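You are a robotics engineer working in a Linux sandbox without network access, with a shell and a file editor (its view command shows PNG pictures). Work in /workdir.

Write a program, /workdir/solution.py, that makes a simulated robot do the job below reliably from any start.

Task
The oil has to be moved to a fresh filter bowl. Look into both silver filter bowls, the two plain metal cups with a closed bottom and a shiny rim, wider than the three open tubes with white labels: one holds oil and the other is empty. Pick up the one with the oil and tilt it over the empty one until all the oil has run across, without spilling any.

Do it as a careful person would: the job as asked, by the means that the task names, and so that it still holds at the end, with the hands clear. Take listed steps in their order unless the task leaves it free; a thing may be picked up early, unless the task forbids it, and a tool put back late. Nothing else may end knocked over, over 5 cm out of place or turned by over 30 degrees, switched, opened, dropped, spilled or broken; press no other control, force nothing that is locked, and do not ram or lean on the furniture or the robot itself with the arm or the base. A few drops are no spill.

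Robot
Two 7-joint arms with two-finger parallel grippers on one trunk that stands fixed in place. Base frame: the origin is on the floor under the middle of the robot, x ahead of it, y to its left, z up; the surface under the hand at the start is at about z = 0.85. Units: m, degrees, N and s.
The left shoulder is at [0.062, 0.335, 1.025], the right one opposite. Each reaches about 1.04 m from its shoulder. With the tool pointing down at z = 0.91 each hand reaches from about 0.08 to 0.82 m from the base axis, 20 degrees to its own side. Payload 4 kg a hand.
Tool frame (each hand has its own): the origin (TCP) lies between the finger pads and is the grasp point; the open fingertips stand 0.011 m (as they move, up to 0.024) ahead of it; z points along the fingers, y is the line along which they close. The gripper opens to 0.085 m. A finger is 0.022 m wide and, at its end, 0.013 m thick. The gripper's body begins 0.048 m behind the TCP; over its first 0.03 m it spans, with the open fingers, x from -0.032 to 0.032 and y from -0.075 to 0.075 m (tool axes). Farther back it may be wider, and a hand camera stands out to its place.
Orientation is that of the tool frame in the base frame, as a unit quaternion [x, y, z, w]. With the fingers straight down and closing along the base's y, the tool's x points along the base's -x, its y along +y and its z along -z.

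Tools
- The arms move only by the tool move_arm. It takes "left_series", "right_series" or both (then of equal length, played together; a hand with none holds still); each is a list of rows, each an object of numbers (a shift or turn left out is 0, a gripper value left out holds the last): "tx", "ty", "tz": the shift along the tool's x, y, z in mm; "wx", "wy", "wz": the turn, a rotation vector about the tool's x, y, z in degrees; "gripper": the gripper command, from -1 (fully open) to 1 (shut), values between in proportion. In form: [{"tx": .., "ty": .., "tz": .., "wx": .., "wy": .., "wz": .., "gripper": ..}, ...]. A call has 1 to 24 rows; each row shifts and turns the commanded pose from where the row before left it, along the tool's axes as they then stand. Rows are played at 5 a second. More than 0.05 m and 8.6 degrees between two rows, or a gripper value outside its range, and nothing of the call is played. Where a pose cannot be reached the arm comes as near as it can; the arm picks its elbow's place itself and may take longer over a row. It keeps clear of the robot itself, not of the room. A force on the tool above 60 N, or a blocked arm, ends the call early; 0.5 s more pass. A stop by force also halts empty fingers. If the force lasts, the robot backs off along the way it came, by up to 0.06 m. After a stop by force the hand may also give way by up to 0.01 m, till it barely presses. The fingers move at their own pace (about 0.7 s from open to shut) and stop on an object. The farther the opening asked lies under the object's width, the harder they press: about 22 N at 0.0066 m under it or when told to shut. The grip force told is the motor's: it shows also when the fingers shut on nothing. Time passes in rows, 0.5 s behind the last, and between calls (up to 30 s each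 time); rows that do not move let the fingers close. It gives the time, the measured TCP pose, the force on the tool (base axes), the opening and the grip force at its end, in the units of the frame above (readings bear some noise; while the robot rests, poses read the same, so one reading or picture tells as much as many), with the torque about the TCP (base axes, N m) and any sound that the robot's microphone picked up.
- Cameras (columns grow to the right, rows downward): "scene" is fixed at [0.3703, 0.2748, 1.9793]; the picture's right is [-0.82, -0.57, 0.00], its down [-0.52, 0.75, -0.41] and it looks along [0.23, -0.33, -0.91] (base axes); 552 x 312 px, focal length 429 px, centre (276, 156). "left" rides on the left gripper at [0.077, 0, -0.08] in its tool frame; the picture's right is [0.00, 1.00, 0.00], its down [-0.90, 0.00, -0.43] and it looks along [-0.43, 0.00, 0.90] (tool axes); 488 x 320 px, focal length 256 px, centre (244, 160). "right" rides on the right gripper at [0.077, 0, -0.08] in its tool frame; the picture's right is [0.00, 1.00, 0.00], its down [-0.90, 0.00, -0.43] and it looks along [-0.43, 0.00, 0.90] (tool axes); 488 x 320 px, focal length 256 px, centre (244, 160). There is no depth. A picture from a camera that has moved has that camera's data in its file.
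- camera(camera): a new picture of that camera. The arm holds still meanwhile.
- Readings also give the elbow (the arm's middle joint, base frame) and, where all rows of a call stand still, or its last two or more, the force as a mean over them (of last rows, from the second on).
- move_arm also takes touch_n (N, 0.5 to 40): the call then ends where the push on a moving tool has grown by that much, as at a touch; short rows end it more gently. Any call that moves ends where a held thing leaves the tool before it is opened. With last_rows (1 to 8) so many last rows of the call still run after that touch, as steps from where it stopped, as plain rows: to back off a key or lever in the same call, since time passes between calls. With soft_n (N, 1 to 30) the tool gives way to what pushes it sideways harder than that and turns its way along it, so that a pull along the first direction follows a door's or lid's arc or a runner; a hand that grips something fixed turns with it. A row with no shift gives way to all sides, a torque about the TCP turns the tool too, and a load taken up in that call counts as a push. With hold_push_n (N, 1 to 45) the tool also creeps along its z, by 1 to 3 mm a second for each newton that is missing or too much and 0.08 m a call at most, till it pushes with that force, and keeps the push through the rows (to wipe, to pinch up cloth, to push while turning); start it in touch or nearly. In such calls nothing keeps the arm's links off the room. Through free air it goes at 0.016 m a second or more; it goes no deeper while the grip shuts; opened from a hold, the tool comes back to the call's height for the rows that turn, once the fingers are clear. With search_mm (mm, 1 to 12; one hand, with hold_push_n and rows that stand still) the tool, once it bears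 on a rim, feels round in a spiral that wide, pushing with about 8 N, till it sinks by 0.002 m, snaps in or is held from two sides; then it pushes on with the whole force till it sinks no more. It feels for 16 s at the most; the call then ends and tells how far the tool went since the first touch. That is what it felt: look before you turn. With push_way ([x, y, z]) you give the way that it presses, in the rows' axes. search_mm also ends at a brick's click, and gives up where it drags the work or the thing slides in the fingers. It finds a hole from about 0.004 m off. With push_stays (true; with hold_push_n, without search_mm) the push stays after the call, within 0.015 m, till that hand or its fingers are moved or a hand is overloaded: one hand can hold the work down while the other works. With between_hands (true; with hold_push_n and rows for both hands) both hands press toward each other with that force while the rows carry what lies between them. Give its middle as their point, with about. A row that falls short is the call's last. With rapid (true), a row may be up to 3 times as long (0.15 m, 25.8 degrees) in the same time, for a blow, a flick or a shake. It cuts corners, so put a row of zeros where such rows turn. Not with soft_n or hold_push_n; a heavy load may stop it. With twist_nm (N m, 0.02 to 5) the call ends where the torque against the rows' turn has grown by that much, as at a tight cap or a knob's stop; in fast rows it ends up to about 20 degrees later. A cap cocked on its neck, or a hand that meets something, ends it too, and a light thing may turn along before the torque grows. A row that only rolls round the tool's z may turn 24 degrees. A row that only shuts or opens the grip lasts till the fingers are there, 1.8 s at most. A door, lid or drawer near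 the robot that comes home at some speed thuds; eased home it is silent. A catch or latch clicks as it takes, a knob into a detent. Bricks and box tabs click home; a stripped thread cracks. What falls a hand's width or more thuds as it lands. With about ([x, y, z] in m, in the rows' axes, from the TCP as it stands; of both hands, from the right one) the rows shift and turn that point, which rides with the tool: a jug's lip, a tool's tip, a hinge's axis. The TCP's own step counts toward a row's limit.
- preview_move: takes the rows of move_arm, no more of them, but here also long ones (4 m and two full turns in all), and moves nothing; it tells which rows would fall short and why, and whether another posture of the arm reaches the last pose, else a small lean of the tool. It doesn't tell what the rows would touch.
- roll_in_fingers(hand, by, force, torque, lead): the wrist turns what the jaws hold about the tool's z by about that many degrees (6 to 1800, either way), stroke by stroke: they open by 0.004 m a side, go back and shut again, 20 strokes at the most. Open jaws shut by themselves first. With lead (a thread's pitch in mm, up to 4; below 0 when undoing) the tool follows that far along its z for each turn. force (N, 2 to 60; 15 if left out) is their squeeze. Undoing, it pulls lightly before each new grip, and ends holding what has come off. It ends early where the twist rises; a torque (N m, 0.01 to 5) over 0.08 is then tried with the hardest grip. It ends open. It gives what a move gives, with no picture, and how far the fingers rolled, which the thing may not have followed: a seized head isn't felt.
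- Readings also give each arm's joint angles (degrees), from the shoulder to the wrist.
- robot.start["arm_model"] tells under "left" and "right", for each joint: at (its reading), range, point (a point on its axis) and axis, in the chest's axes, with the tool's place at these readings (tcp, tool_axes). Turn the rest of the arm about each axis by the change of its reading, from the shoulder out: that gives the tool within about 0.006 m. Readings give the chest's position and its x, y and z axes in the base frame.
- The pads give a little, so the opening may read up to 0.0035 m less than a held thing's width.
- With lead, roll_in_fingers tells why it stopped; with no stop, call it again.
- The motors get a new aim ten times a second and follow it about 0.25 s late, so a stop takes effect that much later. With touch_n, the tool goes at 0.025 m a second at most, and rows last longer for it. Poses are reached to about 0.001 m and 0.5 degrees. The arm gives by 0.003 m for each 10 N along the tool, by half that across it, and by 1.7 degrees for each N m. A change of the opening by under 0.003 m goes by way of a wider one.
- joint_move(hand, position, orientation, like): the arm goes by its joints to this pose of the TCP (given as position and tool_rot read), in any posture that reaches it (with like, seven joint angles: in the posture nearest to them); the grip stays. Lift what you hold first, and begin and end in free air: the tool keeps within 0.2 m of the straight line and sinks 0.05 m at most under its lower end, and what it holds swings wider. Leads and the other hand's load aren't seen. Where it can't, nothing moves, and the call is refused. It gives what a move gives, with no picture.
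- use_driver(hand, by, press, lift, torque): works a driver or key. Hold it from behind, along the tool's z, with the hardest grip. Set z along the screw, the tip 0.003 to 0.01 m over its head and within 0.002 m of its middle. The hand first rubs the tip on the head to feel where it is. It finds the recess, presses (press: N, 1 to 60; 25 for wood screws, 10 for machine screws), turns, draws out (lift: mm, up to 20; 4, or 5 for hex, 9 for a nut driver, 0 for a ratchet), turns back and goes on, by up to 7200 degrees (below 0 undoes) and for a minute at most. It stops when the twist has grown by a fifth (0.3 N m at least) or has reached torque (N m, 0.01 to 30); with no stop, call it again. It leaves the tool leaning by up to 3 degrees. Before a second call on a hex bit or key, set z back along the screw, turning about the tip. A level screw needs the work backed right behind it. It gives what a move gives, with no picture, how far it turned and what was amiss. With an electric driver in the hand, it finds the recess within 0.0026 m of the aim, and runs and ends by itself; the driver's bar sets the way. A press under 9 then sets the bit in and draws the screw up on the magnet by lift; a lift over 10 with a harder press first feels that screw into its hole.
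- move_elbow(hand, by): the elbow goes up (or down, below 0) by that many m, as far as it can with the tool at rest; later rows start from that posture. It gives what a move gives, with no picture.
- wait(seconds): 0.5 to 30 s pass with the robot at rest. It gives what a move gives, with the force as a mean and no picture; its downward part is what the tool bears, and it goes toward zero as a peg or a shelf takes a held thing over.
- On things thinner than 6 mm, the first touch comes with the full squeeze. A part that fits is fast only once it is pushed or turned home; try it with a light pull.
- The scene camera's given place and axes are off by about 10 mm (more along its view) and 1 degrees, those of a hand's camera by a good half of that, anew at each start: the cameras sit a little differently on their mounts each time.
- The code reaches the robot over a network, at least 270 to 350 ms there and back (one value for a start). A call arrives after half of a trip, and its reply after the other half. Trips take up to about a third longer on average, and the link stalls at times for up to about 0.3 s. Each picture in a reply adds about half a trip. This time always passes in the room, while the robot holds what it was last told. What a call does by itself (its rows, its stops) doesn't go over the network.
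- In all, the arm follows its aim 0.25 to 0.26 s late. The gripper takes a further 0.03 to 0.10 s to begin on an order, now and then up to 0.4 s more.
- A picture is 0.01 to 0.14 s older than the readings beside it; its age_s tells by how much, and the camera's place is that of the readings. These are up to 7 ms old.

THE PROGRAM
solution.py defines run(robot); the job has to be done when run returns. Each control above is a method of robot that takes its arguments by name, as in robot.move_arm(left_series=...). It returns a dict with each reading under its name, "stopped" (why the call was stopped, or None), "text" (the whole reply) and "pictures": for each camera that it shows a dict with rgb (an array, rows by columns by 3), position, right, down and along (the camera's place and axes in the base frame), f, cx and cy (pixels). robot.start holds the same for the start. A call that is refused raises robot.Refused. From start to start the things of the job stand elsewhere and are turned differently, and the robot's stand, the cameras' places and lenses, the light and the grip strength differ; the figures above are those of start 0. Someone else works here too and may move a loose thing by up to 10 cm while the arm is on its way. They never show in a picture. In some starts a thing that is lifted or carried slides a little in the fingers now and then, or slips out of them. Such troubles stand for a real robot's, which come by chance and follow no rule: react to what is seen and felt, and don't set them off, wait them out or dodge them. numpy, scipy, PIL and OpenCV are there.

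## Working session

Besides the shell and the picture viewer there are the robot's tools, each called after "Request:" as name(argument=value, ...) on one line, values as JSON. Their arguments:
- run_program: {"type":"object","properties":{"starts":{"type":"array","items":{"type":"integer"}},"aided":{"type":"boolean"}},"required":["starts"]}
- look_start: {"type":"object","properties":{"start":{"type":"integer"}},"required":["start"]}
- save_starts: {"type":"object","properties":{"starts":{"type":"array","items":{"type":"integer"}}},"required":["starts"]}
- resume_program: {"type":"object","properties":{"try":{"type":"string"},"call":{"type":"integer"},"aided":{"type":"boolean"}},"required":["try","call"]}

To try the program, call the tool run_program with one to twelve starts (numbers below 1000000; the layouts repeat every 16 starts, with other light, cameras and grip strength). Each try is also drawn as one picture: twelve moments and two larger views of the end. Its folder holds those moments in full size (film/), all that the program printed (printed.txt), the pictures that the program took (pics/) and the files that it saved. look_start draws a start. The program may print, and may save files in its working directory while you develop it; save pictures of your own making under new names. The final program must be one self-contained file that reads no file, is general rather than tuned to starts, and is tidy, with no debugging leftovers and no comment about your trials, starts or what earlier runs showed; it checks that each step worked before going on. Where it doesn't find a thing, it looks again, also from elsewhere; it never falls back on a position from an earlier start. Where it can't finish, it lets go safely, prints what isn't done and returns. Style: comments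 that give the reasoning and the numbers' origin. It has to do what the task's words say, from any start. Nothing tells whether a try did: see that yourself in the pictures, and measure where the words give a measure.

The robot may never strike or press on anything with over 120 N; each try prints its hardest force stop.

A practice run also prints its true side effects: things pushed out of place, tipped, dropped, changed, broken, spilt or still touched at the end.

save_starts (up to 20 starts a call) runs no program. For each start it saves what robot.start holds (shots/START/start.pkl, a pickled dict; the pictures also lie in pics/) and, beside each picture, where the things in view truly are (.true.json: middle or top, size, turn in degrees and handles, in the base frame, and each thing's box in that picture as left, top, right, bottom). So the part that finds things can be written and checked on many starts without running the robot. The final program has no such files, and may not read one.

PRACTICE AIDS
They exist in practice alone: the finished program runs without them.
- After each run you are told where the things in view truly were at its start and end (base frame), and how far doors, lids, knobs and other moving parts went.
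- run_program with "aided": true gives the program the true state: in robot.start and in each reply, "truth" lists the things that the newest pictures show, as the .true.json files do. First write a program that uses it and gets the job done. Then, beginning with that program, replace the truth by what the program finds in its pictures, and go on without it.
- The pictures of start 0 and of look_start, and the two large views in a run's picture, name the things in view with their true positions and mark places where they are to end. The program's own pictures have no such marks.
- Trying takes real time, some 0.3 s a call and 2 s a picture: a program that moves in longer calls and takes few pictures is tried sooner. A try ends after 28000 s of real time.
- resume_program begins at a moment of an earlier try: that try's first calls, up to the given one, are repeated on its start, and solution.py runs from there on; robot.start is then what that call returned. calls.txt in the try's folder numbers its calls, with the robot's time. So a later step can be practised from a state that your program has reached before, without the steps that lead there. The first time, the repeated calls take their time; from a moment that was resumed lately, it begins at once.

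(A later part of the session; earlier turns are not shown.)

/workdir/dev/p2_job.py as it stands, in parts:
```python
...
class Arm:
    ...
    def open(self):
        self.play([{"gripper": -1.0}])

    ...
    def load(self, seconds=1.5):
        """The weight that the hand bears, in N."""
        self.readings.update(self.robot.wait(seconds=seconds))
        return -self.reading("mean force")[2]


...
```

```bash
cd /workdir && cat dev/p3_hook.py dev/build.sh dev/show.sh dev/kin.py dev/plan_t.py dev/sheet.py; ls runs dev
```

```text
# ======== development wrapper ========
import pickle as _pk, inspect as _ins, time as _tm
_run = run
_S = dict(truth=[], log=[], override=OVERRIDE, t=0)
class _Proxy:
    def __init__(s, r): s.r = r; s.start = r.start; s.Refused = r.Refused; _S['log'].append(('start', {}, r.start, ''))
    def __getattr__(s, n):
        f = getattr(s.r, n)
        def g(**k):
            st = [x.function for x in _ins.stack(0)[1:9] if x.function not in ('run', 'do', 'g', 'play', 'glide', 'go', '<module>')]
            r = f(**k); tag = '<'.join(st[:3])
            if 'truth' in r: _S['truth'] = r['truth']
            _S['log'].append((n, k, r, tag))
            if 'time_s' in r: _S['t'] = r['time_s']
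            if n != 'camera':
                h = 'right' if ('right_series' in k or k.get('hand') == 'right') else 'left'
                extra = [l for l in r['text'].split('\n') if not l.startswith(('left_', 'right_', 'chest', 'time_s'))]
                print(f"[{len(_S['log'])-1}] {r['time_s']} {tag} {h} {r[h+'_position']} q{np.round(r[h+'_joint angles']).astype(int).tolist()} F{r[h+'_ft_force']} w{r[h+'_gripper_width']}", r.get(h + '_mean force', ''), r['stopped'] or '', extra or '')
            b = [(t['centre'], t['tilt']) for t in _S['truth'] if t['name'] == 'filter bowl']
            if n == 'camera' and b: print(f"[{len(_S['log'])-1}] cam {k['camera']} {tag} truth", b)
            return r
        return g
def _near(p):
    b = [np.array(t['centre']) + [0, 0, .06] for t in _S['truth'] if t['name'] == 'filter bowl']
    return min(b, key=lambda c: apart(c, p)) if b else None
_fr, _fg, _rs, _os, _fm = fit_rim, fit_grip, rim_scale, oil_share, fit_mount
def fit_rim(view, guess, slack=0.003):
    p, s = _fr(view, guess, slack); c = _near(guess)
    if c is None: print('     rim', p.round(4), round(s, 2), 'slack', slack)
    elif apart(c, guess) < 0.02:
        print('     rim err', ((p - c) * 1000).round(1), round(s, 2), 'slack', slack)
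        if _S['override'] and abs(c[2] - RIM_Z) < 0.005 and (s < SURE_RIM or apart(p, c) > 0.005): print('     OVERRIDE'); return np.append(c[:2], RIM_Z), 1.0
    else: print('     rim other', p.round(3), round(s, 2))
    return p, s
def fit_grip(view, position, axes, guess):
    g, s = _fg(view, position, axes, guess); print('     grip', (g.rim * 1000).round(1), round(g.pitch, 1), round(s, 2)); return g, s
def rim_scale(view, place):
    r = _rs(view, place); print('     scale', round(r, 2)); return r
def oil_share(view, place):
    r = _os(view, place); print('     oil', round(r, 2)); return r
def fit_mount(view, position, axes):
    m, s = _fm(view, position, axes); print('     mount', (m[:3] * 1000).round(1), m[3].round(2), round(s, 2)); return m, s
def run(robot):
    try: _run(_Proxy(robot))
    finally: _pk.dump(_S['log'], open('log.pkl', 'wb'))
    print(' ' * 3000)
#!/bin/bash
cd /workdir
case $1 in
final) cat dev/p1_vision.py dev/p2_job.py > solution.py;;
aid) (cat dev/p1_vision.py dev/p2_job.py; sed 's/=OVERRIDE/=True/' dev/p3_hook.py) > solution.py;;
*) (cat dev/p1_vision.py dev/p2_job.py; sed 's/=OVERRIDE/=False/' dev/p3_hook.py) > solution.py;;
esac
cat dev/p1_vision.py dev/p2_job.py > dev/sol.py
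python3 -c "import solution"
grep -v '^ *$' runs/$1/printed.txt | sed -E "s/\[\"(left|right) joints allow a turn about the tool's z of: [^\"]*\"\]//; s/<_run_code//; s/<_run_module_as_main//; s/; the commanded pose.*//" | grep -v -E "${2:-mount|scale|rim other}" | cut -c1-230
import numpy as np
from scipy.spatial.transform import Rotation as Rot
UP=np.array([0,0,1.])
def rotv(v): 
    t=np.linalg.norm(v)
    if t<1e-12: return np.eye(3)
    k=np.asarray(v)/t; K=np.array([[0,-k[2],k[1]],[k[2],0,-k[0]],[-k[1],k[0],0]])
    return np.eye(3)+np.sin(t)*K+(1-np.cos(t))*K@K
def side(az,pitch):
    a,p=np.radians(az),np.radians(pitch)
    z=np.array([np.cos(a)*np.cos(p),np.sin(a)*np.cos(p),-np.sin(p)])
    x=np.array([np.cos(a)*np.sin(p),np.sin(a)*np.sin(p),np.cos(p)])
    return np.column_stack([x,np.cross(z,x),z])
class Kin:
    def __init__(s,start,hand):
        m=start['arm_model'][hand]
        C=np.array(start['chest axes']).T; c=np.array(start['chest position'])
        s.at=np.radians(m['at']); s.lim=np.radians(m['range'])
        s.pt=np.array(m['point'])@C.T+c; s.ax=np.array(m['axis'])@C.T
        s.ax/=np.linalg.norm(s.ax,axis=1)[:,None]
        s.tcp=C@np.array(m['tcp'])+c; s.R0=C@np.array(m['tool_axes']).T
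        s.shoulder=s.pt[1]
    def fk(s,q):
        R=np.eye(3);t=np.zeros(3);P=[];A=[]
        for i in range(7):
            P.append(R@s.pt[i]+t);A.append(R@s.ax[i])
            r=rotv(s.ax[i]*(q[i]-s.at[i]))
            t=t+R@(s.pt[i]-r@s.pt[i]);R=R@r
        return R@s.tcp+t,R@s.R0,np.array(P),np.array(A)
    def ik(s,p,R,q,n=80,rest=None):
        q=np.array(q,float)
        for it in range(n):
            pp,RR,P,A=s.fk(q)
            e=np.r_[p-pp,0.3*Rot.from_matrix(R@RR.T).as_rotvec()]
            if np.linalg.norm(e)<3e-4 and (rest is None or it>10): return q
            J=np.vstack([np.cross(A,pp-P).T,0.3*A.T])
            Ji=J.T@np.linalg.inv(J@J.T+1e-4*np.eye(6))
            d=Ji@e
            if rest is not None and it<10: d+=0.3*(np.eye(7)-Ji@J)@(rest-q)
            d*=min(1,0.3/np.abs(d).max())
            q=np.clip(q+d,s.lim[:,0]+0.05,s.lim[:,1]-0.05*np.array([1]*7))
        return None
import sys,pickle,json,time; sys.path.insert(0,'dev')
from sol import *
print(PLANNED_GRIP)
class R: pass
bad=0
for i in range(96):
    r=R(); r.start=pickle.load(open(f'shots/{i}/start.pkl','rb')); j=Job(r)
    T=np.array([t['centre'] for t in json.load(open(f'shots/{i}/pics/000_scene.true.json'))['things'] if t['name']=='filter bowl'])+[0,0,.06]
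    S=find_bowls(View(r.start['pictures']['scene']),WORK_MIDDLE,WORK_HALF)
    if max(min(apart(p,t) for _,p in S[:2]) for t in T)>0.06: print('scene',i,S[:3])
    if i<16:
        j.source,j.target=T; a=j.choose_arm(); g=choose_grasp(a,*T); p=choose_pour(a,PLANNED_GRIP,T[0],g[1],T[1])
        print(i,a.name,np.round(g),round(a.azimuth_to(T[0])),round(hand_gap(T[0],g[1],T[1],STAND_OFF),3),np.round(p),round(a.azimuth_to(T[1])),round(carry_gap(T[0],g[1],station(T[1],*p[1:]),p[1],T[1]),3))
import sys,cv2,numpy as np,glob,os
def sheet(files,out,cols=3,scale=1.0,crop=None,labels=None):
    ims=[]
    for j,f in enumerate(files):
        im=cv2.imread(f) if isinstance(f,str) else f
        if crop: im=im[crop[1]:crop[3],crop[0]:crop[2]]
        im=cv2.resize(im,None,fx=scale,fy=scale,interpolation=cv2.INTER_CUBIC)
        lab=labels[j] if labels else (os.path.basename(f)[:-4] if isinstance(f,str) else '')
        cv2.putText(im,lab,(3,14),0,0.45,(0,255,255),1); ims.append(im)
    H=max(i.shape[0] for i in ims);W=max(i.shape[1] for i in ims)
    ims=[cv2.copyMakeBorder(i,0,H-i.shape[0],0,W-i.shape[1],0) for i in ims]
    while len(ims)%cols: ims.append(np.zeros_like(ims[0]))
    cv2.imwrite(out,np.vstack([np.hstack(ims[k:k+cols]) for k in range(0,len(ims),cols)]))
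if __name__=='__main__':
    sheet(sorted(glob.glob(sys.argv[1])),sys.argv[2],int(sys.argv[3]),float(sys.argv[4]) if len(sys.argv)>4 else 1,eval(sys.argv[5]) if len(sys.argv)>5 else None)
dev:
a.png
b.png
build.sh
c.pkl
explore1.py
finger_t.py
geo_t.py
kin.py
m0.png
m1.png
m2.png
m3.png
mont.py
mont2.py
p1_vision.py
p2_job.py
p3_hook.py
plan_t.py
reach.py
rim_t.py
rows.npy
scene_t.py
scene_t2.py
scene_t3.py
scene_t4.py
scene_v.py
sheet.py
show.sh
sol.py
vis.py

runs:
002_start0
007_start1
007_start14
007_start4
```

```bash
cd /workdir && dev/show.sh 007_start4 "^    " | cut -c1-260 | sed -n 1,140p
```

```text
[1] 8.2 park left [0.3742, 0.5519, 1.26] q[-25, -14, 7, 89, 4, 70, -3] F[0.6, -0.5, 0.0] w0.0853   
[2] 16.8 park right [0.3767, -0.5473, 1.2604] q[-24, -14, 7, 89, 4, 70, -5] F[-0.5, -0.6, 0.4] w0.0852   
[3] cam scene leads<survey truth [([0.629, -0.073, 0.91], 0), ([0.559, -0.365, 0.91], 0)]
[4] 21.4 hover<look_into<survey right [0.3734, -0.3393, 1.2106] q[-7, -31, -1, 113, -5, 53, 6] F[-0.2, -0.2, -0.2] w0.0852   
[5] cam right look<look_into<survey truth [([0.629, -0.073, 0.91], 0), ([0.559, -0.365, 0.91], 0)]
[6] 24.9 look_into<survey right [0.4894, -0.3593, 1.0583] q[-9, -8, -4, 129, -4, 14, 4] F[-0.2, -0.3, -0.3] w0.0852   
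[7] cam right look<look_into<survey truth [([0.629, -0.073, 0.91], 0), ([0.559, -0.365, 0.91], 0)]
[8] 29.4 hover<look_into<survey right [0.4641, -0.1343, 1.2101] q[5, -12, -15, 103, -9, 44, 9] F[0.7, -0.4, 0.5] w0.0852   
[9] cam right look<look_into<survey truth [([0.629, -0.073, 0.91], 0), ([0.559, -0.365, 0.91], 0)]
[10] 33.1 look_into<survey right [0.564, -0.1035, 1.0594] q[11, 10, -15, 112, 12, 14, -10] F[-0.2, 0.2, 0.7] w0.0852   
[11] cam right look<look_into<survey truth [([0.629, -0.073, 0.91], 0), ([0.559, -0.365, 0.91], 0)]
[12] 38.9 park<hover<pick_up right [0.3749, -0.5476, 1.2612] q[-21, -14, 9, 89, 5, 70, -5] F[0.5, -0.2, 0.2] w0.0852   
[13] 43.2 hover<pick_up left [0.4752, 0.0363, 1.2121] q[6, -3, -27, 96, -5, 42, 5] F[0.2, -1.1, -1.1] w0.0853   
[14] 45.8 hover<pick_up right [0.3715, -0.3541, 1.2078] q[-7, -31, -1, 113, -2, 53, 2] F[0.4, -0.3, 1.2] w0.0852   
[15] 48.2 pick_up left [0.5717, -0.034, 1.0599] q[20, 19, -19, 99, 21, 18, -18] F[0.0, 0.4, -0.7] w0.0853   
[16] cam right look<watch_target<pick_up truth [([0.629, -0.073, 0.91], 0), ([0.559, -0.365, 0.91], 0)]
[17] cam left look<pick_up truth [([0.629, -0.073, 0.91], 0), ([0.559, -0.365, 0.91], 0)]
[18] 53.7 pick_up left [0.5673, -0.0274, 0.9642] q[45, 43, 15, 132, 4, -75, -10] F[1.2, 0.1, -0.5] w0.0853   
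[19] cam left look<pick_up truth [([0.629, -0.073, 0.91], 0), ([0.559, -0.365, 0.91], 0)]
[20] 58.0 pick_up left [0.6283, -0.0704, 0.9257] q[44, 52, 14, 118, 2, -69, -11] F[-0.2, 0.2, 0.3] w0.0853   
[21] 59.7 shut<pick_up left [0.6282, -0.0708, 0.9257] q[44, 52, 14, 118, 2, -69, -11] F[0.1, 0.8, -0.7] w0.0717 [-0.12, -0.19, 0.19]  
[22] cam left look<check_grip<pick_up truth [([0.63, -0.072, 0.91], 0), ([0.559, -0.365, 0.91], 0)]
[23] 63.5 pick_up left [0.6277, -0.0698, 0.9708] q[45, 44, 14, 118, 3, -61, -11] F[0.3, 0.0, -4.3] w0.0717   
[24] cam left look<check_grip<pick_up truth [([0.629, -0.071, 0.955], 1), ([0.559, -0.365, 0.91], 0)]
[25] cam right look<watch_target<bring_to_target truth [([0.629, -0.071, 0.955], 1), ([0.559, -0.365, 0.91], 0)]
[26] 68.4 carry<bring_to_target left [0.627, -0.1525, 0.9694] q[52, 47, 13, 108, -7, -52, -7] F[-0.5, 0.0, -3.4] w0.0717   
[27] cam left look<check_grip<bring_to_target truth [([0.629, -0.153, 0.954], 1), ([0.559, -0.365, 0.91], 0)]
[28] cam right look<watch_target<bring_to_target truth [([0.629, -0.153, 0.954], 1), ([0.559, -0.365, 0.91], 0)]
[29] 73.8 carry<bring_to_target left [0.6301, -0.2622, 0.9713] q[63, 53, 17, 90, -23, -38, 0] F[0.6, -0.3, -4.3] w0.0717   
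[30] cam left look<check_grip<bring_to_target truth [([0.631, -0.263, 0.956], 1), ([0.559, -0.365, 0.91], 0)]
[31] cam right look<watch_target<bring_to_target truth [([0.631, -0.263, 0.956], 1), ([0.559, -0.365, 0.91], 0)]
[32] 80.9 tilt_to<pour left [0.5969, -0.3089, 1.0205] q[88, 62, 52, 81, -52, -20, 46] F[0.8, 0.2, -3.9] w0.0717   
[33] 83.2 load<pour left [0.597, -0.3088, 1.0207] q[88, 62, 52, 81, -52, -20, 46] F[0.3, 0.2, -3.9] w0.0717 [0.05, 0.17, -4.27]  
[34] cam left look<check_grip<check_aim truth [([0.605, -0.301, 1.01], 45), ([0.559, -0.365, 0.91], 0)]
[35] 87.8 tilt_to<pour left [0.597, -0.3077, 1.0261] q[90, 65, 57, 81, -53, -18, 51] F[-2.3, -0.4, 6.0] w0.0717   
[36] 89.2 tilt_to<pour left [0.5968, -0.3081, 1.0259] q[91, 66, 58, 81, -55, -18, 52] F[-4.6, 1.2, 12.6] w0.0717   
looking again: the left arm fell short by 0.007 m
[37] 91.3 tilt_to<tilt_back<recover left [0.6002, -0.3057, 1.0183] q[88, 62, 51, 82, -50, -21, 44] F[-0.3, 2.4, 10.6] w0.0717   
[38] 92.7 tilt_to<tilt_back<recover left [0.6, -0.3056, 1.0188] q[88, 62, 52, 82, -51, -20, 45] F[-1.3, 4.5, 7.7] w0.0717   
[39] 96.3 tilt_to<tilt_back<recover left [0.627, -0.2639, 0.9619] q[64, 55, 18, 90, -24, -40, 1] F[-0.9, 0.1, -4.4] w0.0717   
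[40] 97.7 tilt_to<tilt_back<recover left [0.6292, -0.2634, 0.9707] q[63, 54, 18, 90, -23, -38, 0] F[-0.6, -0.3, -4.4] w0.0717   
[41] 99.7 set_down<recover left [0.6298, -0.2623, 0.937] q[63, 57, 17, 90, -22, -42, -1] F[-0.7, 0.5, -3.9] w0.0709   
[42] 102.0 set_down<recover left [0.6285, -0.2635, 0.9273] q[63, 58, 17, 90, -23, -44, -2] F[-0.3, 0.2, -2.1] w0.0709  stopped in row 8 (left hand): the force on the tool changed by as much as was asked
[43] 103.2 open<let_go<set_down left [0.6286, -0.2636, 0.9277] q[63, 58, 17, 90, -23, -43, -2] F[0.1, 0.6, -0.3] w0.0853 [-0.23, 0.11, -0.48]  
[44] 107.0 back_off<let_go<set_down left [0.5681, -0.2212, 1.0611] q[68, 38, 19, 103, -26, -37, 6] F[0.9, -0.3, -0.9] w0.0853   
[45] 108.5 hover<look_into<survey right [0.3704, -0.3524, 1.2111] q[-7, -31, -1, 113, -2, 54, 2] F[0.3, 0.0, -0.6] w0.0852   
[46] cam right look<look_into<survey truth [([0.63, -0.265, 0.91], 0), ([0.559, -0.366, 0.91], 0)]
[47] 111.7 look_into<survey right [0.4899, -0.3626, 1.0589] q[-7, -8, -3, 129, -1, 14, 1] F[-0.7, 0.1, 0.5] w0.0852   
[48] cam right look<look_into<survey truth [([0.63, -0.265, 0.91], 0), ([0.559, -0.366, 0.91], 0)]
[49] 117.2 park<hover<look_into left [0.4939, 0.073, 1.2285] q[117, -2, 72, 88, 28, 59, -43] F[0.6, 0.6, 0.2] w0.0853   
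[50] 121.0 park<hover<look_into left [0.3744, 0.5542, 1.2605] q[73, -39, 39, 89, 57, 100, -51] F[0.3, -0.5, 0.8] w0.0853   
[51] 123.6 hover<look_into<survey right [0.4415, -0.2883, 1.2096] q[-1, -21, -3, 109, -5, 47, 6] F[0.3, 0.0, 0.4] w0.0852   
[52] cam right look<look_into<survey truth [([0.63, -0.265, 0.91], 0), ([0.559, -0.366, 0.91], 0)]
[53] 126.8 look_into<survey right [0.5611, -0.2729, 1.0605] q[0, 3, -7, 119, 0, 13, 0] F[0.0, -0.7, 0.6] w0.0852   
[54] cam right look<look_into<survey truth [([0.63, -0.265, 0.91], 0), ([0.559, -0.366, 0.91], 0)]
[55] 131.7 park<hover<pick_up right [0.3766, -0.5487, 1.2599] q[-18, -14, 11, 89, 6, 70, -6] F[0.2, -1.1, -0.1] w0.0852   
[56] 137.5 hover<pick_up left [0.5027, -0.1307, 1.2072] q[84, 19, 56, 78, -31, 49, 22] F[0.8, -0.5, 0.9] w0.0853   
[57] 140.1 hover<pick_up right [0.3678, -0.3528, 1.2118] q[-5, -32, 0, 113, 0, 54, 0] F[-0.5, 0.9, 0.0] w0.0852   
[58] 143.1 pick_up left [0.5829, -0.2158, 1.0609] q[68, 38, 42, 74, -48, 36, 33] F[0.3, -0.3, 0.0] w0.0853   
[59] cam right look<watch_target<pick_up truth [([0.63, -0.265, 0.91], 0), ([0.559, -0.366, 0.91], 0)]
[60] cam left look<pick_up truth [([0.63, -0.265, 0.91], 0), ([0.559, -0.366, 0.91], 0)]
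[61] 151.1 pick_up left [0.5787, -0.2096, 0.9654] q[12, 66, -56, 106, -7, -59, 52] F[0.0, 0.7, -0.4] w0.0853   
[62] cam left look<pick_up truth [([0.63, -0.265, 0.91], 0), ([0.559, -0.366, 0.91], 0)]
[63] 155.1 pick_up left [0.6297, -0.2637, 0.9245] q[17, 73, -53, 90, -3, -50, 53] F[0.4, -0.5, -0.1] w0.0853   
[64] 157.0 shut<pick_up left [0.6298, -0.2641, 0.925] q[17, 73, -53, 90, -3, -50, 53] F[-1.5, 0.5, 1.2] w0.0724 [-0.98, 0.23, 0.17]  
[65] cam left look<check_grip<pick_up truth [([0.631, -0.265, 0.91], 0), ([0.559, -0.366, 0.91], 0)]
[66] 160.7 pick_up left [0.6303, -0.2615, 0.9685] q[17, 67, -54, 90, -10, -46, 54] F[0.6, 0.1, -4.1] w0.0739   
[67] cam left look<check_grip<pick_up truth [([0.63, -0.262, 0.914], 1), ([0.559, -0.366, 0.91], 0)]
[68] cam right look<watch_target<bring_to_target truth [([0.63, -0.263, 0.914], 1), ([0.559, -0.366, 0.91], 0)]
[69] 165.9 carry<bring_to_target left [0.6397, -0.269, 0.9989] q[24, 70, -54, 87, -13, -65, 56] F[-0.6, -0.7, -4.1] w0.0739   
[70] cam left look<check_grip<bring_to_target truth [([0.646, -0.274, 0.945], 8), ([0.559, -0.366, 0.91], 0)]
[71] cam right look<watch_target<bring_to_target truth [([0.646, -0.274, 0.945], 8), ([0.559, -0.366, 0.91], 0)]
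[72] 174.0 tilt_to<pour left [0.5833, -0.3322, 1.0487] q[45, 60, -42, 73, -46, -64, 109] F[0.4, -0.5, 1.5] w0.0  stopped in row 21 (left hand): the held thing left the tool
looking again: the left arm stopped: stopped in row 21 (left hand): the held thing left the tool
[73] 176.0 open<let_go<recover left [0.5833, -0.3322, 1.0485] q[45, 60, -42, 73, -46, -64, 109] F[0.9, 1.2, 0.2] w0.0852 [-0.03, -0.13, 0.13]  
[74] 178.4 back_off<let_go<recover left [0.5221, -0.2898, 1.0601] q[45, 53, -43, 88, -48, -73, 103] F[-0.2, -0.6, -0.3] w0.0852   
[75] 182.6 park<hover<look_into left [0.4748, -0.03, 1.2251] q[10, 25, -77, 75, -115, -85, 105] F[-0.1, -0.3, 0.3] w0.0852   
[76] 186.9 park<hover<look_into left [0.373, 0.5519, 1.2595] q[-103, 38, -138, 88, -121, -99, 129] F[-0.2, 0.5, 0.6] w0.0852   
[77] 188.3 hover<look_into<survey right [0.371, -0.3535, 1.2094] q[-5, -31, 0, 113, 0, 53, 0] F[-0.2, 0.1, -0.5] w0.0852   
[78] cam right look<look_into<survey truth [([0.66, -0.229, 0.886], 89), ([0.559, -0.366, 0.91], 0)]
[79] 191.2 look_into<survey right [0.4883, -0.3627, 1.0601] q[-5, -8, -1, 129, 0, 14, 0] F[-0.3, -0.3, 0.1] w0.0852   
[80] cam right look<look_into<survey truth [([0.66, -0.229, 0.886], 89), ([0.559, -0.366, 0.91], 0)]
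[81] 194.4 hover<look_into<survey right [0.4402, -0.288, 1.2115] q[1, -21, -2, 109, -4, 47, 5] F[0.0, 0.3, 0.0] w0.0852   
[82] cam right look<look_into<survey truth [([0.66, -0.229, 0.886], 89), ([0.559, -0.366, 0.91], 0)]
[83] cam scene leads<survey truth [([0.66, -0.229, 0.886], 89), ([0.559, -0.366, 0.91], 0)]
[84] 200.2 hover<look_into<survey right [0.1074, -0.0755, 1.2115] q[43, -40, -4, 114, -28, 68, 36] F[0.3, -0.4, -0.4] w0.0852   
[85] cam right look<look_into<survey truth [([0.66, -0.229, 0.886], 89), ([0.559, -0.366, 0.91], 0)]
[86] 204.3 hover<leads<survey right [0.3617, -0.2753, 1.2085] q[2, -32, -2, 114, -7, 54, 8] F[0.3, 0.2, 0.9] w0.0852   
[87] cam right look<leads<survey truth [([0.66, -0.229, 0.886], 89), ([0.559, -0.366, 0.91], 0)]
[88] 207.7 hover<leads<survey right [0.563, -0.2352, 1.2086] q[1, -3, -9, 96, -2, 42, 1] F[-0.6, -0.4, -0.2] w0.0852   
[89] cam right look<leads<survey truth [([0.66, -0.229, 0.886], 89), ([0.559, -0.366, 0.91], 0)]
[90] 212.6 hover<leads<survey left [0.7155, 0.1908, 1.2078] q[-26, 42, -89, 68, -110, -68, 143] F[-0.3, 0.4, 0.2] w0.0852   
[91] cam left look<leads<survey truth [([0.66, -0.229, 0.886], 89), ([0.559, -0.366, 0.91], 0)]
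[92] 216.2 hover<leads<survey left [0.4215, 0.2132, 1.2092] q[-73, 37, -142, 109, -122, -73, 127] F[0.2, 0.2, -0.3] w0.0852   
[93] cam left look<leads<survey truth [([0.66, -0.229, 0.886], 89), ([0.559, -0.366, 0.91], 0)]
[94] 219.4 hover<leads<survey left [0.4174, 0.442, 1.21] q[-95, 43, -144, 109, -115, -86, 118] F[1.0, 0.5, -0.3] w0.0852   
[95] cam left look<leads<survey truth [([0.66, -0.229, 0.886], 89), ([0.559, -0.366, 0.91], 0)]
[96] 223.3 hover<leads<survey right [0.3381, -0.5, 1.2098] q[-18, -30, 5, 113, 10, 52, -11] F[0.4, -0.6, 0.3] w0.0852   
[97] cam right look<leads<survey truth [([0.66, -0.229, 0.886], 89), ([0.559, -0.366, 0.91], 0)]
[98] 226.7 hover<look_into<survey right [0.3603, -0.6657, 1.2104] q[-23, -13, 19, 103, 11, 44, -10] F[0.1, 0.0, -0.3] w0.0852   
[99] cam right look<look_into<survey truth [([0.66, -0.229, 0.886], 89), ([0.559, -0.366, 0.91], 0)]
looking again: 1 of the two bowls found
[100] 230.1 hover<look_into<survey right [0.3724, -0.354, 1.209] q[-4, -31, 0, 114, 1, 52, -1] F[-0.2, 0.0, 0.3] w0.0852   
[101] cam right look<look_into<survey truth [([0.66, -0.229, 0.886], 89), ([0.559, -0.366, 0.91], 0)]
[102] 233.2 look_into<survey right [0.4869, -0.3601, 1.0589] q[-3, -8, 2, 129, 0, 14, 0] F[0.3, 0.0, 0.6] w0.0852   
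[103] cam right look<look_into<survey truth [([0.66, -0.229, 0.886], 89), ([0.559, -0.366, 0.91], 0)]
[104] 236.5 hover<look_into<survey right [0.4421, -0.2884, 1.2116] q[3, -21, -2, 109, -3, 47, 3] F[0.0, 0.5, -0.8] w0.0852   
[105] cam right look<look_into<survey truth [([0.66, -0.229, 0.886], 89), ([0.559, -0.366, 0.91], 0)]
[106] cam scene leads<survey truth [([0.66, -0.229, 0.886], 89), ([0.559, -0.366, 0.91], 0)]
[107] 242.1 hover<look_into<survey right [0.1058, -0.0761, 1.21] q[44, -40, -4, 115, -27, 67, 34] F[0.2, -0.1, 0.6] w0.0852   
[108] cam right look<look_into<survey truth [([0.66, -0.229, 0.886], 89), ([0.559, -0.366, 0.91], 0)]
[109] 246.1 hover<leads<survey right [0.3613, -0.2765, 1.209] q[2, -32, -2, 113, -6, 54, 7] F[0.0, 0.2, -0.9] w0.0852   
[110] cam right look<leads<survey truth [([0.66, -0.229, 0.886], 89), ([0.559, -0.366, 0.91], 0)]
[111] 249.6 hover<leads<survey right [0.5634, -0.2339, 1.2093] q[1, -3, -9, 96, -1, 42, 1] F[0.7, 0.6, -0.4] w0.0852   
[112] cam right look<leads<survey truth [([0.66, -0.229, 0.886], 89), ([0.559, -0.366, 0.91], 0)]
[113] 253.9 hover<leads<survey left [0.7149, 0.1898, 1.21] q[-26, 44, -92, 68, -108, -70, 143] F[0.0, -0.1, -0.1] w0.0852   
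[114] cam left look<leads<survey truth [([0.66, -0.229, 0.886], 89), ([0.559, -0.366, 0.91], 0)]
[115] 257.5 hover<leads<survey left [0.4191, 0.2129, 1.2109] q[-70, 39, -143, 109, -120, -76, 124] F[0.8, 0.0, -0.9] w0.0852   
[116] cam left look<leads<survey truth [([0.66, -0.229, 0.886], 89), ([0.559, -0.366, 0.91], 0)]
[117] 261.5 hover<leads<survey left [0.4191, 0.442, 1.2082] q[-92, 44, -144, 109, -113, -89, 117] F[0.0, 0.1, -0.4] w0.0852   
[118] cam left look<leads<survey truth [([0.66, -0.229, 0.886], 89), ([0.559, -0.366, 0.91], 0)]
[119] 265.3 hover<leads<survey right [0.3382, -0.499, 1.2111] q[-17, -30, 5, 112, 11, 53, -12] F[0.2, 0.0, -0.2] w0.0852   
[120] cam right look<leads<survey truth [([0.66, -0.229, 0.886], 89), ([0.559, -0.366, 0.91], 0)]
[121] 268.7 hover<look_into<survey right [0.3597, -0.666, 1.2112] q[-23, -13, 19, 103, 12, 44, -12] F[-0.4, 0.1, -0.2] w0.0852   
[122] cam right look<look_into<survey truth [([0.66, -0.229, 0.886], 89), ([0.559, -0.366, 0.91], 0)]
looking again: 1 of the two bowls found
[123] 272.1 hover<look_into<survey right [0.3706, -0.3551, 1.2094] q[-3, -31, 1, 113, 2, 53, -1] F[-0.4, 0.1, 0.4] w0.0852   
[124] cam right look<look_into<survey truth [([0.66, -0.229, 0.886], 89), ([0.559, -0.366, 0.91], 0)]
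[125] 275.2 look_into<survey right [0.4871, -0.3592, 1.0594] q[-3, -8, 1, 129, 2, 14, -2] F[-0.2, -0.1, 0.8] w0.0852   
[126] cam right look<look_into<survey truth [([0.66, -0.229, 0.886], 89), ([0.559, -0.366, 0.91], 0)]
[127] 278.4 hover<look_into<survey right [0.4415, -0.2868, 1.2089] q[4, -21, -1, 109, -3, 47, 3] F[1.2, -0.3, 0.2] w0.0852   
[128] cam right look<look_into<survey truth [([0.66, -0.229, 0.886], 89), ([0.559, -0.366, 0.91], 0)]
[129] cam scene leads<survey truth [([0.66, -0.229, 0.886], 89), ([0.559, -0.366, 0.91], 0)]
[130] 284.5 hover<look_into<survey right [0.1092, -0.0761, 1.2113] q[45, -39, -4, 114, -26, 67, 34] F[-0.6, -0.4, 0.6] w0.0852   
[131] cam right look<look_into<survey truth [([0.66, -0.229, 0.886], 89), ([0.559, -0.366, 0.91], 0)]
[132] 289.3 hover<look_into<survey right [0.4086, -0.4562, 1.2087] q[-10, -23, 6, 110, 6, 48, -6] F[-0.2, 0.2, 0.0] w0.0852   
[133] cam right look<look_into<survey truth [([0.66, -0.229, 0.886], 89), ([0.559, -0.366, 0.91], 0)]
[134] 292.2 hover<leads<survey right [0.3592, -0.2743, 1.209] q[6, -32, -2, 114, -3, 54, 3] F[0.0, 0.0, 0.5] w0.0852   
[135] cam right look<leads<survey truth [([0.66, -0.229, 0.886], 89), ([0.559, -0.366, 0.91], 0)]
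[136] 295.8 hover<leads<survey right [0.5643, -0.2349, 1.209] q[6, -2, -4, 95, -2, 42, 2] F[0.0, -0.8, 0.2] w0.0852   
```

```bash
cd /workdir && dev/show.sh 007_start14 "^    |cam " | cut -c1-260 | sed -n 1,40p; python3 - <<'E'
import pickle,numpy as np
L=pickle.load(open('runs/007_start14/log.pkl','rb'))
s=L[0][2]
for k,v in s['arm_model']['left'].items(): print(k,np.round(v,3).tolist() if not isinstance(v,str) else v)
print(s.keys())
for i,(n,k,r,t) in enumerate(L):
    if r.get('stopped'):
        print(i,n,k); print(r['text']); break
E
```

```text
[1] 8.3 park left [0.3738, 0.5529, 1.2599] q[-24, -14, 8, 89, 4, 70, -3] F[0.7, 0.6, -0.2] w0.0851   
[2] 16.9 park right [0.3744, -0.5522, 1.26] q[-24, -14, 8, 89, 3, 70, -3] F[0.3, -0.3, -1.5] w0.0852   
[4] 22.7 hover<look_into<survey right [0.368, -0.2449, 1.2099] q[1, -30, -4, 113, -12, 53, 14] F[-0.7, -0.4, -0.4] w0.0852   
[6] 26.2 look_into<survey right [0.4997, -0.2099, 1.0595] q[2, -4, -11, 125, -12, 14, 14] F[-0.9, -0.4, 0.3] w0.0852   
[8] 32.2 hover<look_into<survey left [0.8004, 0.1132, 1.2113] q[6, 38, -28, 42, 24, 58, -9] F[0.5, 0.4, -1.0] w0.0851   
[10] 36.1 look_into<survey left [0.9236, 0.0792, 1.0591] q[12, 63, -24, 19, 25, 55, -4] F[-0.6, 0.3, 0.0] w0.0851   
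[12] 40.0 hover<pick_up right [0.3821, -0.2435, 1.2087] q[2, -28, -5, 112, -11, 51, 12] F[0.7, 0.0, -0.1] w0.0852   
[13] 41.6 pick_up left [0.9206, 0.0793, 1.0609] q[13, 63, -24, 18, 25, 56, -5] F[0.1, -0.4, 0.4] w0.0851   
[16] 47.4 pick_up left [0.9227, 0.078, 0.9647] q[27, 61, 21, 74, 7, -34, -24] F[-0.4, -0.5, 1.0] w0.0851   
[18] 51.6 pick_up left [0.9938, 0.059, 0.9247] q[23, 74, 19, 50, 7, -23, -25] F[-0.1, -0.2, -1.1] w0.0851   
[19] 54.3 shut<pick_up left [0.9942, 0.0579, 0.9248] q[23, 74, 19, 50, 7, -23, -25] F[-1.0, -0.2, -0.5] w0.0713 [0.04, -0.18, -0.02]  
[21] 58.2 pick_up left [0.9911, 0.0596, 0.926] q[22, 72, 17, 50, 10, -19, -25] F[-1.1, 0.6, -3.8] w0.0713  stopped in row 7 (left hand): the arm was blocked
looking again: the left arm stopped: stopped in row 7 (left hand): the arm was blocked
[22] 60.7 set_down<recover left [0.9921, 0.0587, 0.9288] q[22, 72, 18, 50, 8, -21, -24] F[-0.3, 0.2, -3.0] w0.0708   ["left joints allow a turn about the tool's z of: [350.0, -350.0]", 'stops so far: 1']
[23] 63.3 set_down<recover left [0.9943, 0.0584, 0.9286] q[23, 74, 19, 50, 6, -24, -24] F[0.7, -0.8, -2.1] w0.0708  stopped in row 8 (left hand): the force on the tool changed by as much as was asked
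[24] 65.8 open<let_go<set_down left [0.9933, 0.0583, 0.9232] q[23, 74, 19, 50, 5, -24, -23] F[0.2, -0.4, 0.6] w0.0853 [-0.1, -0.13, -0.26]  ["left joints allow a turn about the tool's z of: [350.0, -350.0]", 'stops so far: 1']
[25] 70.0 back_off<let_go<set_down left [0.9223, 0.0808, 1.06] q[25, 52, 18, 72, 12, -25, -24] F[1.0, 0.8, 0.6] w0.0853   ["left joints allow a turn about the tool's z of: [350.0, -350.0]", 'stops so far: 1']
[26] 71.4 hover<look_into<survey right [0.3822, -0.2437, 1.2097] q[2, -28, -5, 112, -11, 52, 12] F[-0.7, -0.1, -0.2] w0.0852   ["right joints allow a turn about the tool's z of: [210.0, -250.0]", 'stops so far: 1']
[28] 75.1 look_into<survey right [0.4989, -0.2106, 1.0598] q[4, -4, -10, 126, -12, 14, 13] F[0.1, 0.8, -0.7] w0.0852   ["right joints allow a turn about the tool's z of: [250.0, -240.0]", 'stops so far: 1']
[30] 79.3 hover<look_into<survey left [0.8126, 0.112, 1.2104] q[12, 38, -12, 39, 10, 58, -3] F[-0.4, 0.2, -0.2] w0.0853   ["left joints allow a turn about the tool's z of: [190.0, -180.0]", 'stops so far: 1']
[32] 82.7 look_into<survey left [0.9204, 0.0792, 1.0604] q[15, 62, -10, 19, 11, 55, -2] F[-0.8, -0.7, -0.4] w0.0853   ["left joints allow a turn about the tool's z of: [180.0, -180.0]", 'stops so far: 1']
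[34] 86.3 hover<pick_up right [0.3837, -0.2432, 1.2104] q[3, -28, -4, 112, -11, 52, 12] F[1.0, 0.4, 0.4] w0.0852   ["right joints allow a turn about the tool's z of: [210.0, -250.0]", 'stops so far: 1']
[35] 87.7 pick_up left [0.922, 0.0791, 1.0603] q[14, 62, -11, 18, 10, 55, -1] F[0.4, -0.1, 0.5] w0.0853   ["left joints allow a turn about the tool's z of: [180.0, -180.0]", 'stops so far: 1']
[38] 93.0 pick_up left [0.9246, 0.0783, 0.965] q[23, 61, 14, 73, 4, -33, -15] F[-0.4, 0.2, 0.0] w0.0853   ["left joints allow a turn about the tool's z of: [350.0, -350.0]", 'stops so far: 1']
[40] 97.7 pick_up left [0.9967, 0.0576, 0.9254] q[20, 74, 12, 49, 4, -22, -16] F[0.6, -1.3, 0.0] w0.0853   ["left joints allow a turn about the tool's z of: [350.0, -350.0]", 'stops so far: 1']
[41] 99.5 shut<pick_up left [0.9967, 0.0575, 0.9254] q[20, 74, 12, 49, 5, -22, -16] F[-0.1, -0.1, -0.3] w0.071 [-0.18, 0.04, -0.09]  ["left joints allow a turn about the tool's z of: [350.0, -350.0]", 'stops so far: 1']
[43] 104.0 pick_up left [0.9931, 0.0582, 0.9266] q[20, 72, 11, 49, 6, -19, -16] F[-0.2, 0.3, -3.3] w0.071  stopped in row 7 (left hand): the arm was blocked
looking again: the left arm stopped: stopped in row 7 (left hand): the arm was blocked
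[44] 105.5 set_down<recover left [0.9946, 0.0581, 0.9398] q[20, 72, 12, 50, 5, -22, -16] F[-0.2, 1.1, 2.8] w0.071   ["left joints allow a turn about the tool's z of: [350.0, -350.0]", 'stops so far: 2']
[45] 107.3 set_down<recover left [0.9947, 0.0581, 0.9398] q[20, 72, 12, 50, 5, -22, -16] F[-0.4, 0.3, 0.2] w0.071  stopped in row 4 (left hand): the force on the tool changed by as much as was asked
[46] 108.5 open<let_go<set_down left [0.994, 0.0578, 0.9398] q[20, 72, 11, 50, 5, -21, -16] F[-0.1, 0.4, 0.2] w0.0851 [0.37, 0.38, -0.17]  ["left joints allow a turn about the tool's z of: [350.0, -350.0]", 'stops so far: 2']
[47] 113.2 back_off<let_go<set_down left [0.9226, 0.0794, 1.059] q[21, 52, 10, 72, 8, -23, -14] F[-0.3, -0.2, 0.6] w0.0851   ["left joints allow a turn about the tool's z of: [350.0, -350.0]", 'stops so far: 2']
[48] 114.7 hover<look_into<survey right [0.3832, -0.2434, 1.2103] q[3, -28, -4, 112, -10, 52, 12] F[0.5, -0.1, -0.1] w0.0852   ["right joints allow a turn about the tool's z of: [210.0, -250.0]", 'stops so far: 2']
[50] 117.9 look_into<survey right [0.4998, -0.2127, 1.0595] q[2, -4, -12, 126, -8, 13, 9] F[-0.6, -0.2, -0.6] w0.0852   ["right joints allow a turn about the tool's z of: [250.0, -240.0]", 'stops so far: 2']
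[52] 121.9 hover<look_into<survey left [0.8124, 0.1111, 1.2101] q[12, 38, -11, 39, 9, 58, -3] F[0.1, -0.4, -0.9] w0.0851   ["left joints allow a turn about the tool's z of: [190.0, -190.0]", 'stops so far: 2']
[54] 125.2 look_into<survey left [0.9234, 0.0782, 1.0594] q[15, 62, -10, 18, 9, 55, -1] F[0.8, -1.0, -0.5] w0.0851   ["left joints allow a turn about the tool's z of: [180.0, -180.0]", 'stops so far: 2']
[56] 128.9 hover<pick_up right [0.3841, -0.2448, 1.2108] q[3, -28, -3, 112, -11, 52, 12] F[0.3, -0.5, -0.3] w0.0852   ["right joints allow a turn about the tool's z of: [220.0, -250.0]", 'stops so far: 2']
[57] 130.4 pick_up left [0.9235, 0.0772, 1.0605] q[15, 63, -10, 17, 9, 56, -1] F[-0.4, 0.4, 0.0] w0.0851   ["left joints allow a turn about the tool's z of: [180.0, -180.0]", 'stops so far: 2']
[60] 135.7 pick_up left [0.9219, 0.0804, 0.9646] q[21, 60, 9, 74, 3, -34, -10] F[-0.7, -0.4, 0.1] w0.0851   ["left joints allow a turn about the tool's z of: [350.0, -350.0]", 'stops so far: 2']
[62] 139.7 pick_up left [0.991, 0.0581, 0.9247] q[19, 73, 9, 51, 3, -23, -11] F[-0.7, -0.4, -0.6] w0.0851   ["left joints allow a turn about the tool's z of: [350.0, -350.0]", 'stops so far: 2']
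at [23.74, 7.82, -12.96, 66.03, 1.82, 106.34, 143.92]
range [[-175.0, 175.0], [-126.0, 126.0], [-175.0, 175.0], [2.0, 145.0], [-175.0, 175.0], [-117.0, 117.0], [-175.0, 175.0]]
point [[0.06, 0.33, -0.128], [0.062, 0.335, 0.0], [0.091, 0.329, 0.208], [0.113, 0.313, 0.417], [0.271, 0.19, 0.476], [0.353, 0.13, 0.506], [0.353, 0.13, 0.338]]
axis [[0.0, 0.0, -1.0], [0.403, 0.915, 0.0], [0.124, -0.055, 0.991], [0.596, 0.803, -0.03], [0.776, -0.565, 0.281], [0.589, 0.808, -0.0], [0.0, -0.0, -1.0]]Traceback (most recent call last):
  File "<stdin>", line 4, in <module>
    return _wrapfunc(a, 'round', decimals=decimals, out=out)
    return _wrapit(obj, method, *args, **kwds)
    result = getattr(arr, method)(*args, **kwds)
numpy._core._exceptions._UFuncOutputCastingError: Cannot cast ufunc 'multiply' output from dtype('float64') to dtype('bool') with casting rule 'same_kind'
```

```bash
cd /workdir && python3 - <<'E'
import pickle,numpy as np
L=pickle.load(open('runs/007_start14/log.pkl','rb'))
s=L[0][2]
for k,v in s['arm_model']['left'].items(): print(k,v)
print(s.keys())
for i in (19,21,22,23,24):
    n,k,r,t=L[i]
    print(i,n,{a:[{x:round(y,1) for x,y in row.items()} for row in b] if isinstance(b,list) else b for a,b in k.items()}); print('\n'.join(l for l in r['text'].split('\n') if not l.startswith('right')))
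for i,(n,k,r,t) in enumerate(L):
    if r.get('stopped') and 'blocked' in r['stopped']: print(i,r['stopped'],r['left_position'],r['left_tool_rot'],r['left_moment'],r['left_elbow'],r['right_elbow'],r['right_position'])
E
dev/show.sh 007_start4 "mount|scale|rim other" | sed -n '/^\[64\]/,/^\[73\]/p'; ls runs/007_start14/film runs/007_start4/film
```

```text
at [23.74, 7.82, -12.96, 66.03, 1.82, 106.34, 143.92]
range [[-175.0, 175.0], [-126.0, 126.0], [-175.0, 175.0], [2.0, 145.0], [-175.0, 175.0], [-117.0, 117.0], [-175.0, 175.0]]
point [[0.06, 0.33, -0.1284], [0.0622, 0.3349, 0.0], [0.0909, 0.3292, 0.2084], [0.1133, 0.3126, 0.417], [0.2712, 0.1897, 0.4759], [0.3533, 0.1297, 0.5057], [0.3532, 0.1296, 0.3382]]
axis [[0.0, 0.0, -1.0], [0.4026, 0.9154, 0.0], [0.1245, -0.0548, 0.9907], [0.5956, 0.8027, -0.0305], [0.7757, -0.5649, 0.2814], [0.5887, 0.8083, -0.0001], [0.0, -0.0001, -1.0]]
slides [False, False, False, False, False, False, False]
tcp [0.3532, 0.1296, 0.1962]
tool_axes [[-1.0, -0.0003, 0.0], [-0.0003, 1.0, -0.0001], [0.0, -0.0001, -1.0]]
dict_keys(['stopped', 'text', 'time_s', 'left_position', 'left_tool_rot', 'left_ft_force', 'left_moment', 'left_gripper_width', 'left_grasp_force', 'left_joint angles', 'left_elbow', 'right_position', 'right_tool_rot', 'right_ft_force', 'right_moment', 'right_gripper_width', 'right_grasp_force', 'right_joint angles', 'right_elbow', 'chest position', 'chest axes', 'truth', 'pictures', 'arm_model'])
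19 move_arm {'left_series': [{'gripper': 1.0}]}
time_s: 54.3
left_position: [0.9942, 0.0579, 0.9248]
left_tool_rot: [0.758, -0.11, 0.636, 0.094]
left_ft_force: [-1.0, -0.2, -0.5]
left_mean force: [0.04, -0.18, -0.02]
left_moment: [0.01, -0.01, -0.03]
left_gripper_width: 0.0713
left_grasp_force: 31.3
left_joint angles: [22.8, 73.7, 19.4, 49.8, 7.0, -23.1, -25.0]
left_elbow: [0.4356, 0.176, 1.1387]
left joints allow a turn about the tool's z of: [350.0, -350.0]
chest position: [0.0001, 0.0, 1.0249]
chest axes: [[1.0, 0.0, -0.0001], [0.0, 1.0, 0.0], [0.0001, 0.0, 1.0]]
21 move_arm {'left_series': [{'tx': 2.9, 'ty': -0.0, 'tz': -0.5, 'wx': 0.0, 'wy': -0.0, 'wz': 0.0}, {'tx': 5.7, 'ty': -0.0, 'tz': -1.0, 'wx': 0.0, 'wy': -0.0, 'wz': 0.0}, {'tx': 8.6, 'ty': -0.0, 'tz': -1.6, 'wx': 0.0, 'wy': -0.1, 'wz': 0.0}, {'tx': 8.6, 'ty': -0.0, 'tz': -1.6, 'wx': 0.0, 'wy': -0.1, 'wz': 0.0}, {'tx': 8.6, 'ty': -0.0, 'tz': -1.6, 'wx': 0.0, 'wy': -0.1, 'wz': 0.0}, {'tx': 5.7, 'ty': -0.0, 'tz': -1.1, 'wx': 0.0, 'wy': -0.0, 'wz': 0.0}, {'tx': 2.9, 'ty': -0.0, 'tz': -0.5, 'wx': 0.0, 'wy': -0.0, 'wz': 0.0}]}
time_s: 58.2
left_position: [0.9911, 0.0596, 0.926]
left_tool_rot: [0.773, -0.115, 0.618, 0.088]
left_ft_force: [-1.1, 0.6, -3.8]
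left_moment: [0.01, 0.01, -0.01]
left_gripper_width: 0.0713
left_grasp_force: 31.7
left_joint angles: [22.1, 71.9, 17.0, 50.2, 10.3, -19.3, -25.1]
left_elbow: [0.4337, 0.187, 1.1526]
left joints allow a turn about the tool's z of: [350.0, -350.0]
chest position: [0.0001, 0.0, 1.0249]
chest axes: [[1.0, 0.0, -0.0001], [0.0, 1.0, 0.0], [0.0001, 0.0, 1.0]]
stops so far: 1
stopped in row 7 (left hand): the arm was blocked; the commanded pose is now the measured one
22 move_arm {'left_series': [{'tx': 2.5, 'ty': 0.1, 'tz': -0.0, 'wx': 0.0, 'wy': 0.6, 'wz': -0.1}, {'tx': 4.9, 'ty': 0.1, 'tz': -0.0, 'wx': 0.0, 'wy': 1.2, 'wz': -0.2}, {'tx': 2.5, 'ty': 0.1, 'tz': 0.0, 'wx': 0.0, 'wy': 0.6, 'wz': -0.1}]}
time_s: 60.7
left_position: [0.9921, 0.0587, 0.9288]
left_tool_rot: [0.765, -0.112, 0.628, 0.09]
left_ft_force: [-0.3, 0.2, -3.0]
left_moment: [-0.02, 0.02, 0.02]
left_gripper_width: 0.0708
left_grasp_force: 31.2
left_joint angles: [22.5, 72.4, 18.1, 50.4, 8.3, -21.2, -24.5]
left_elbow: [0.4329, 0.1808, 1.1508]
left joints allow a turn about the tool's z of: [350.0, -350.0]
chest position: [0.0001, 0.0, 1.0249]
chest axes: [[1.0, 0.0, -0.0001], [0.0, 1.0, 0.0], [0.0001, 0.0, 1.0]]
stops so far: 1
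23 move_arm {'left_series': [{'tx': -0.9, 'ty': -0.0, 'tz': 0.2, 'wx': -0.0, 'wy': 0.1, 'wz': -0.0}, {'tx': -1.9, 'ty': -0.0, 'tz': 0.5, 'wx': -0.0, 'wy': 0.1, 'wz': -0.0}, {'tx': -2.8, 'ty': -0.0, 'tz': 0.7, 'wx': -0.0, 'wy': 0.2, 'wz': -0.0}, {'tx': -2.8, 'ty': -0.0, 'tz': 0.7, 'wx': -0.0, 'wy': 0.2, 'wz': -0.0}, {'tx': -2.8, 'ty': -0.0, 'tz': 0.7, 'wx': -0.0, 'wy': 0.2, 'wz': -0.0}, {'tx': -2.8, 'ty': -0.0, 'tz': 0.7, 'wx': -0.0, 'wy': 0.2, 'wz': -0.0}, {'tx': -1.9, 'ty': -0.0, 'tz': 0.4, 'wx': -0.0, 'wy': 0.1, 'wz': -0.0}, {'tx': -0.9, 'ty': -0.0, 'tz': 0.2, 'wx': -0.0, 'wy': 0.1, 'wz': -0.0}], 'touch_n': 4.0}
time_s: 63.3
left_position: [0.9943, 0.0584, 0.9286]
left_tool_rot: [0.755, -0.109, 0.64, 0.094]
left_ft_force: [0.7, -0.8, -2.1]
left_moment: [-0.01, 0.05, -0.03]
left_gripper_width: 0.0708
left_grasp_force: 31.0
left_joint angles: [22.8, 73.5, 19.1, 50.0, 5.9, -23.7, -23.6]
left_elbow: [0.4361, 0.1798, 1.1387]
left joints allow a turn about the tool's z of: [350.0, -350.0]
chest position: [0.0001, 0.0, 1.0249]
chest axes: [[1.0, 0.0, -0.0001], [0.0, 1.0, 0.0], [0.0001, 0.0, 1.0]]
stops so far: 1
stopped in row 8 (left hand): the force on the tool changed by as much as was asked; the commanded pose now lies on the row's line, as far along as the tool got
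24 move_arm {'left_series': [{'gripper': -1.0}]}
time_s: 65.8
left_position: [0.9933, 0.0583, 0.9232]
left_tool_rot: [0.755, -0.109, 0.64, 0.094]
left_ft_force: [0.2, -0.4, 0.6]
left_mean force: [-0.1, -0.13, -0.26]
left_moment: [-0.01, -0.01, -0.03]
left_gripper_width: 0.0853
left_grasp_force: 0.0
left_joint angles: [22.9, 74.0, 19.2, 50.1, 5.4, -24.1, -23.4]
left_elbow: [0.4333, 0.1753, 1.1383]
left joints allow a turn about the tool's z of: [350.0, -350.0]
chest position: [-0.0, 0.0, 1.0249]
chest axes: [[1.0, 0.0, 0.0], [0.0, 1.0, 0.0], [0.0, 0.0, 1.0]]
stops so far: 1
21 stopped in row 7 (left hand): the arm was blocked; the commanded pose is now the measured one [0.9911, 0.0596, 0.926] [0.773, -0.115, 0.618, 0.088] [0.01, 0.01, -0.01] [0.4337, 0.187, 1.1526] [-0.1402, -0.3424, 1.3926] [0.3821, -0.2435, 1.2087]
43 stopped in row 7 (left hand): the arm was blocked; the commanded pose is now the measured one [0.9931, 0.0582, 0.9266] [0.771, -0.112, 0.62, 0.089] [-0.05, -0.02, 0.02] [0.4394, 0.1964, 1.1526] [-0.1374, -0.3443, 1.3969] [0.3842, -0.2431, 1.2101]
65 stopped in row 7 (left hand): the arm was blocked; the commanded pose is now the measured one [0.9892, 0.0588, 0.9268] [0.771, -0.112, 0.621, 0.086] [-0.02, -0.03, 0.01] [0.4383, 0.2056, 1.1572] [-0.1347, -0.3475, 1.3966] [0.3845, -0.2445, 1.2104]
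87 stopped in row 7 (left hand): the arm was blocked; the commanded pose is now the measured one [0.9899, 0.0587, 0.927] [0.771, -0.112, 0.62, 0.09] [-0.01, 0.05, 0.03] [0.4414, 0.2069, 1.1595] [-0.1356, -0.3448, 1.3956] [0.383, -0.2447, 1.2105]
109 stopped in row 7 (left hand): the arm was blocked; the commanded pose is now the measured one [0.9895, 0.0603, 0.9264] [0.772, -0.113, 0.619, 0.091] [-0.02, 0.03, 0.0] [0.4377, 0.2052, 1.1609] [-0.1366, -0.3434, 1.3969] [0.3831, -0.2436, 1.2112]
131 stopped in row 7 (left hand): the arm was blocked; the commanded pose is now the measured one [0.99, 0.0597, 0.9263] [0.772, -0.113, 0.619, 0.089] [-0.03, -0.07, -0.02] [0.4373, 0.2062, 1.1579] [-0.1379, -0.3455, 1.3924] [0.382, -0.2432, 1.2094]
153 stopped in row 7 (left hand): the arm was blocked; the commanded pose is now the measured one [0.9897, 0.0601, 0.9262] [0.772, -0.115, 0.619, 0.088] [0.02, -0.02, 0.0] [0.4408, 0.2062, 1.1577] [-0.1343, -0.3522, 1.3977] [0.3842, -0.2436, 1.2084]
[64] 157.0 shut<pick_up left [0.6298, -0.2641, 0.925] q[17, 73, -53, 90, -3, -50, 53] F[-1.5, 0.5, 1.2] w0.0724 [-0.98, 0.23, 0.17]  
[65] cam left look<check_grip<pick_up truth [([0.631, -0.265, 0.91], 0), ([0.559, -0.366, 0.91], 0)]
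     grip [45.2 -0.7 -7.5] 11.0 0.65
[66] 160.7 pick_up left [0.6303, -0.2615, 0.9685] q[17, 67, -54, 90, -10, -46, 54] F[0.6, 0.1, -4.1] w0.0739   
[67] cam left look<check_grip<pick_up truth [([0.63, -0.262, 0.914], 1), ([0.559, -0.366, 0.91], 0)]
     grip [ 15.6   3.3 -10.2] 2.7 0.35
[68] cam right look<watch_target<bring_to_target truth [([0.63, -0.263, 0.914], 1), ([0.559, -0.366, 0.91], 0)]
     rim err [ 2.4 -1.4 -4. ] 0.54 slack 0.003
     rim err [-0.6 -2.4  0. ] 0.44 slack 0.003
[69] 165.9 carry<bring_to_target left [0.6397, -0.269, 0.9989] q[24, 70, -54, 87, -13, -65, 56] F[-0.6, -0.7, -4.1] w0.0739   
[70] cam left look<check_grip<bring_to_target truth [([0.646, -0.274, 0.945], 8), ([0.559, -0.366, 0.91], 0)]
     grip [ 5.5 -0.3  0.1] 13.0 0.67
[71] cam right look<watch_target<bring_to_target truth [([0.646, -0.274, 0.945], 8), ([0.559, -0.366, 0.91], 0)]
     rim err [-0.6 -1.8  0. ] 0.45 slack 0.003
[72] 174.0 tilt_to<pour left [0.5833, -0.3322, 1.0487] q[45, 60, -42, 73, -46, -64, 109] F[0.4, -0.5, 1.5] w0.0  stopped in row 21 (left hand): the held thing left the tool
looking again: the left arm stopped: stopped in row 21 (left hand): the held thing left the tool
[73] 176.0 open<let_go<recover left [0.5833, -0.3322, 1.0485] q[45, 60, -42, 73, -46, -64, 109] F[0.9, 1.2, 0.2] w0.0852 [-0.03, -0.13, 0.13]  
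runs/007_start14/film:
00_0s.png
01_17s.png
02_48s.png
03_70s.png
04_88s.png
05_106s.png
06_136s.png
07_165s.png
08_196s.png
09_237s.png
10_298s.png
11_338s.png

runs/007_start4/film:
00_0s.png
01_25s.png
02_46s.png
03_74s.png
04_102s.png
05_132s.png
06_161s.png
07_208s.png
08_254s.png
09_312s.png
10_351s.png
11_419s.png
```

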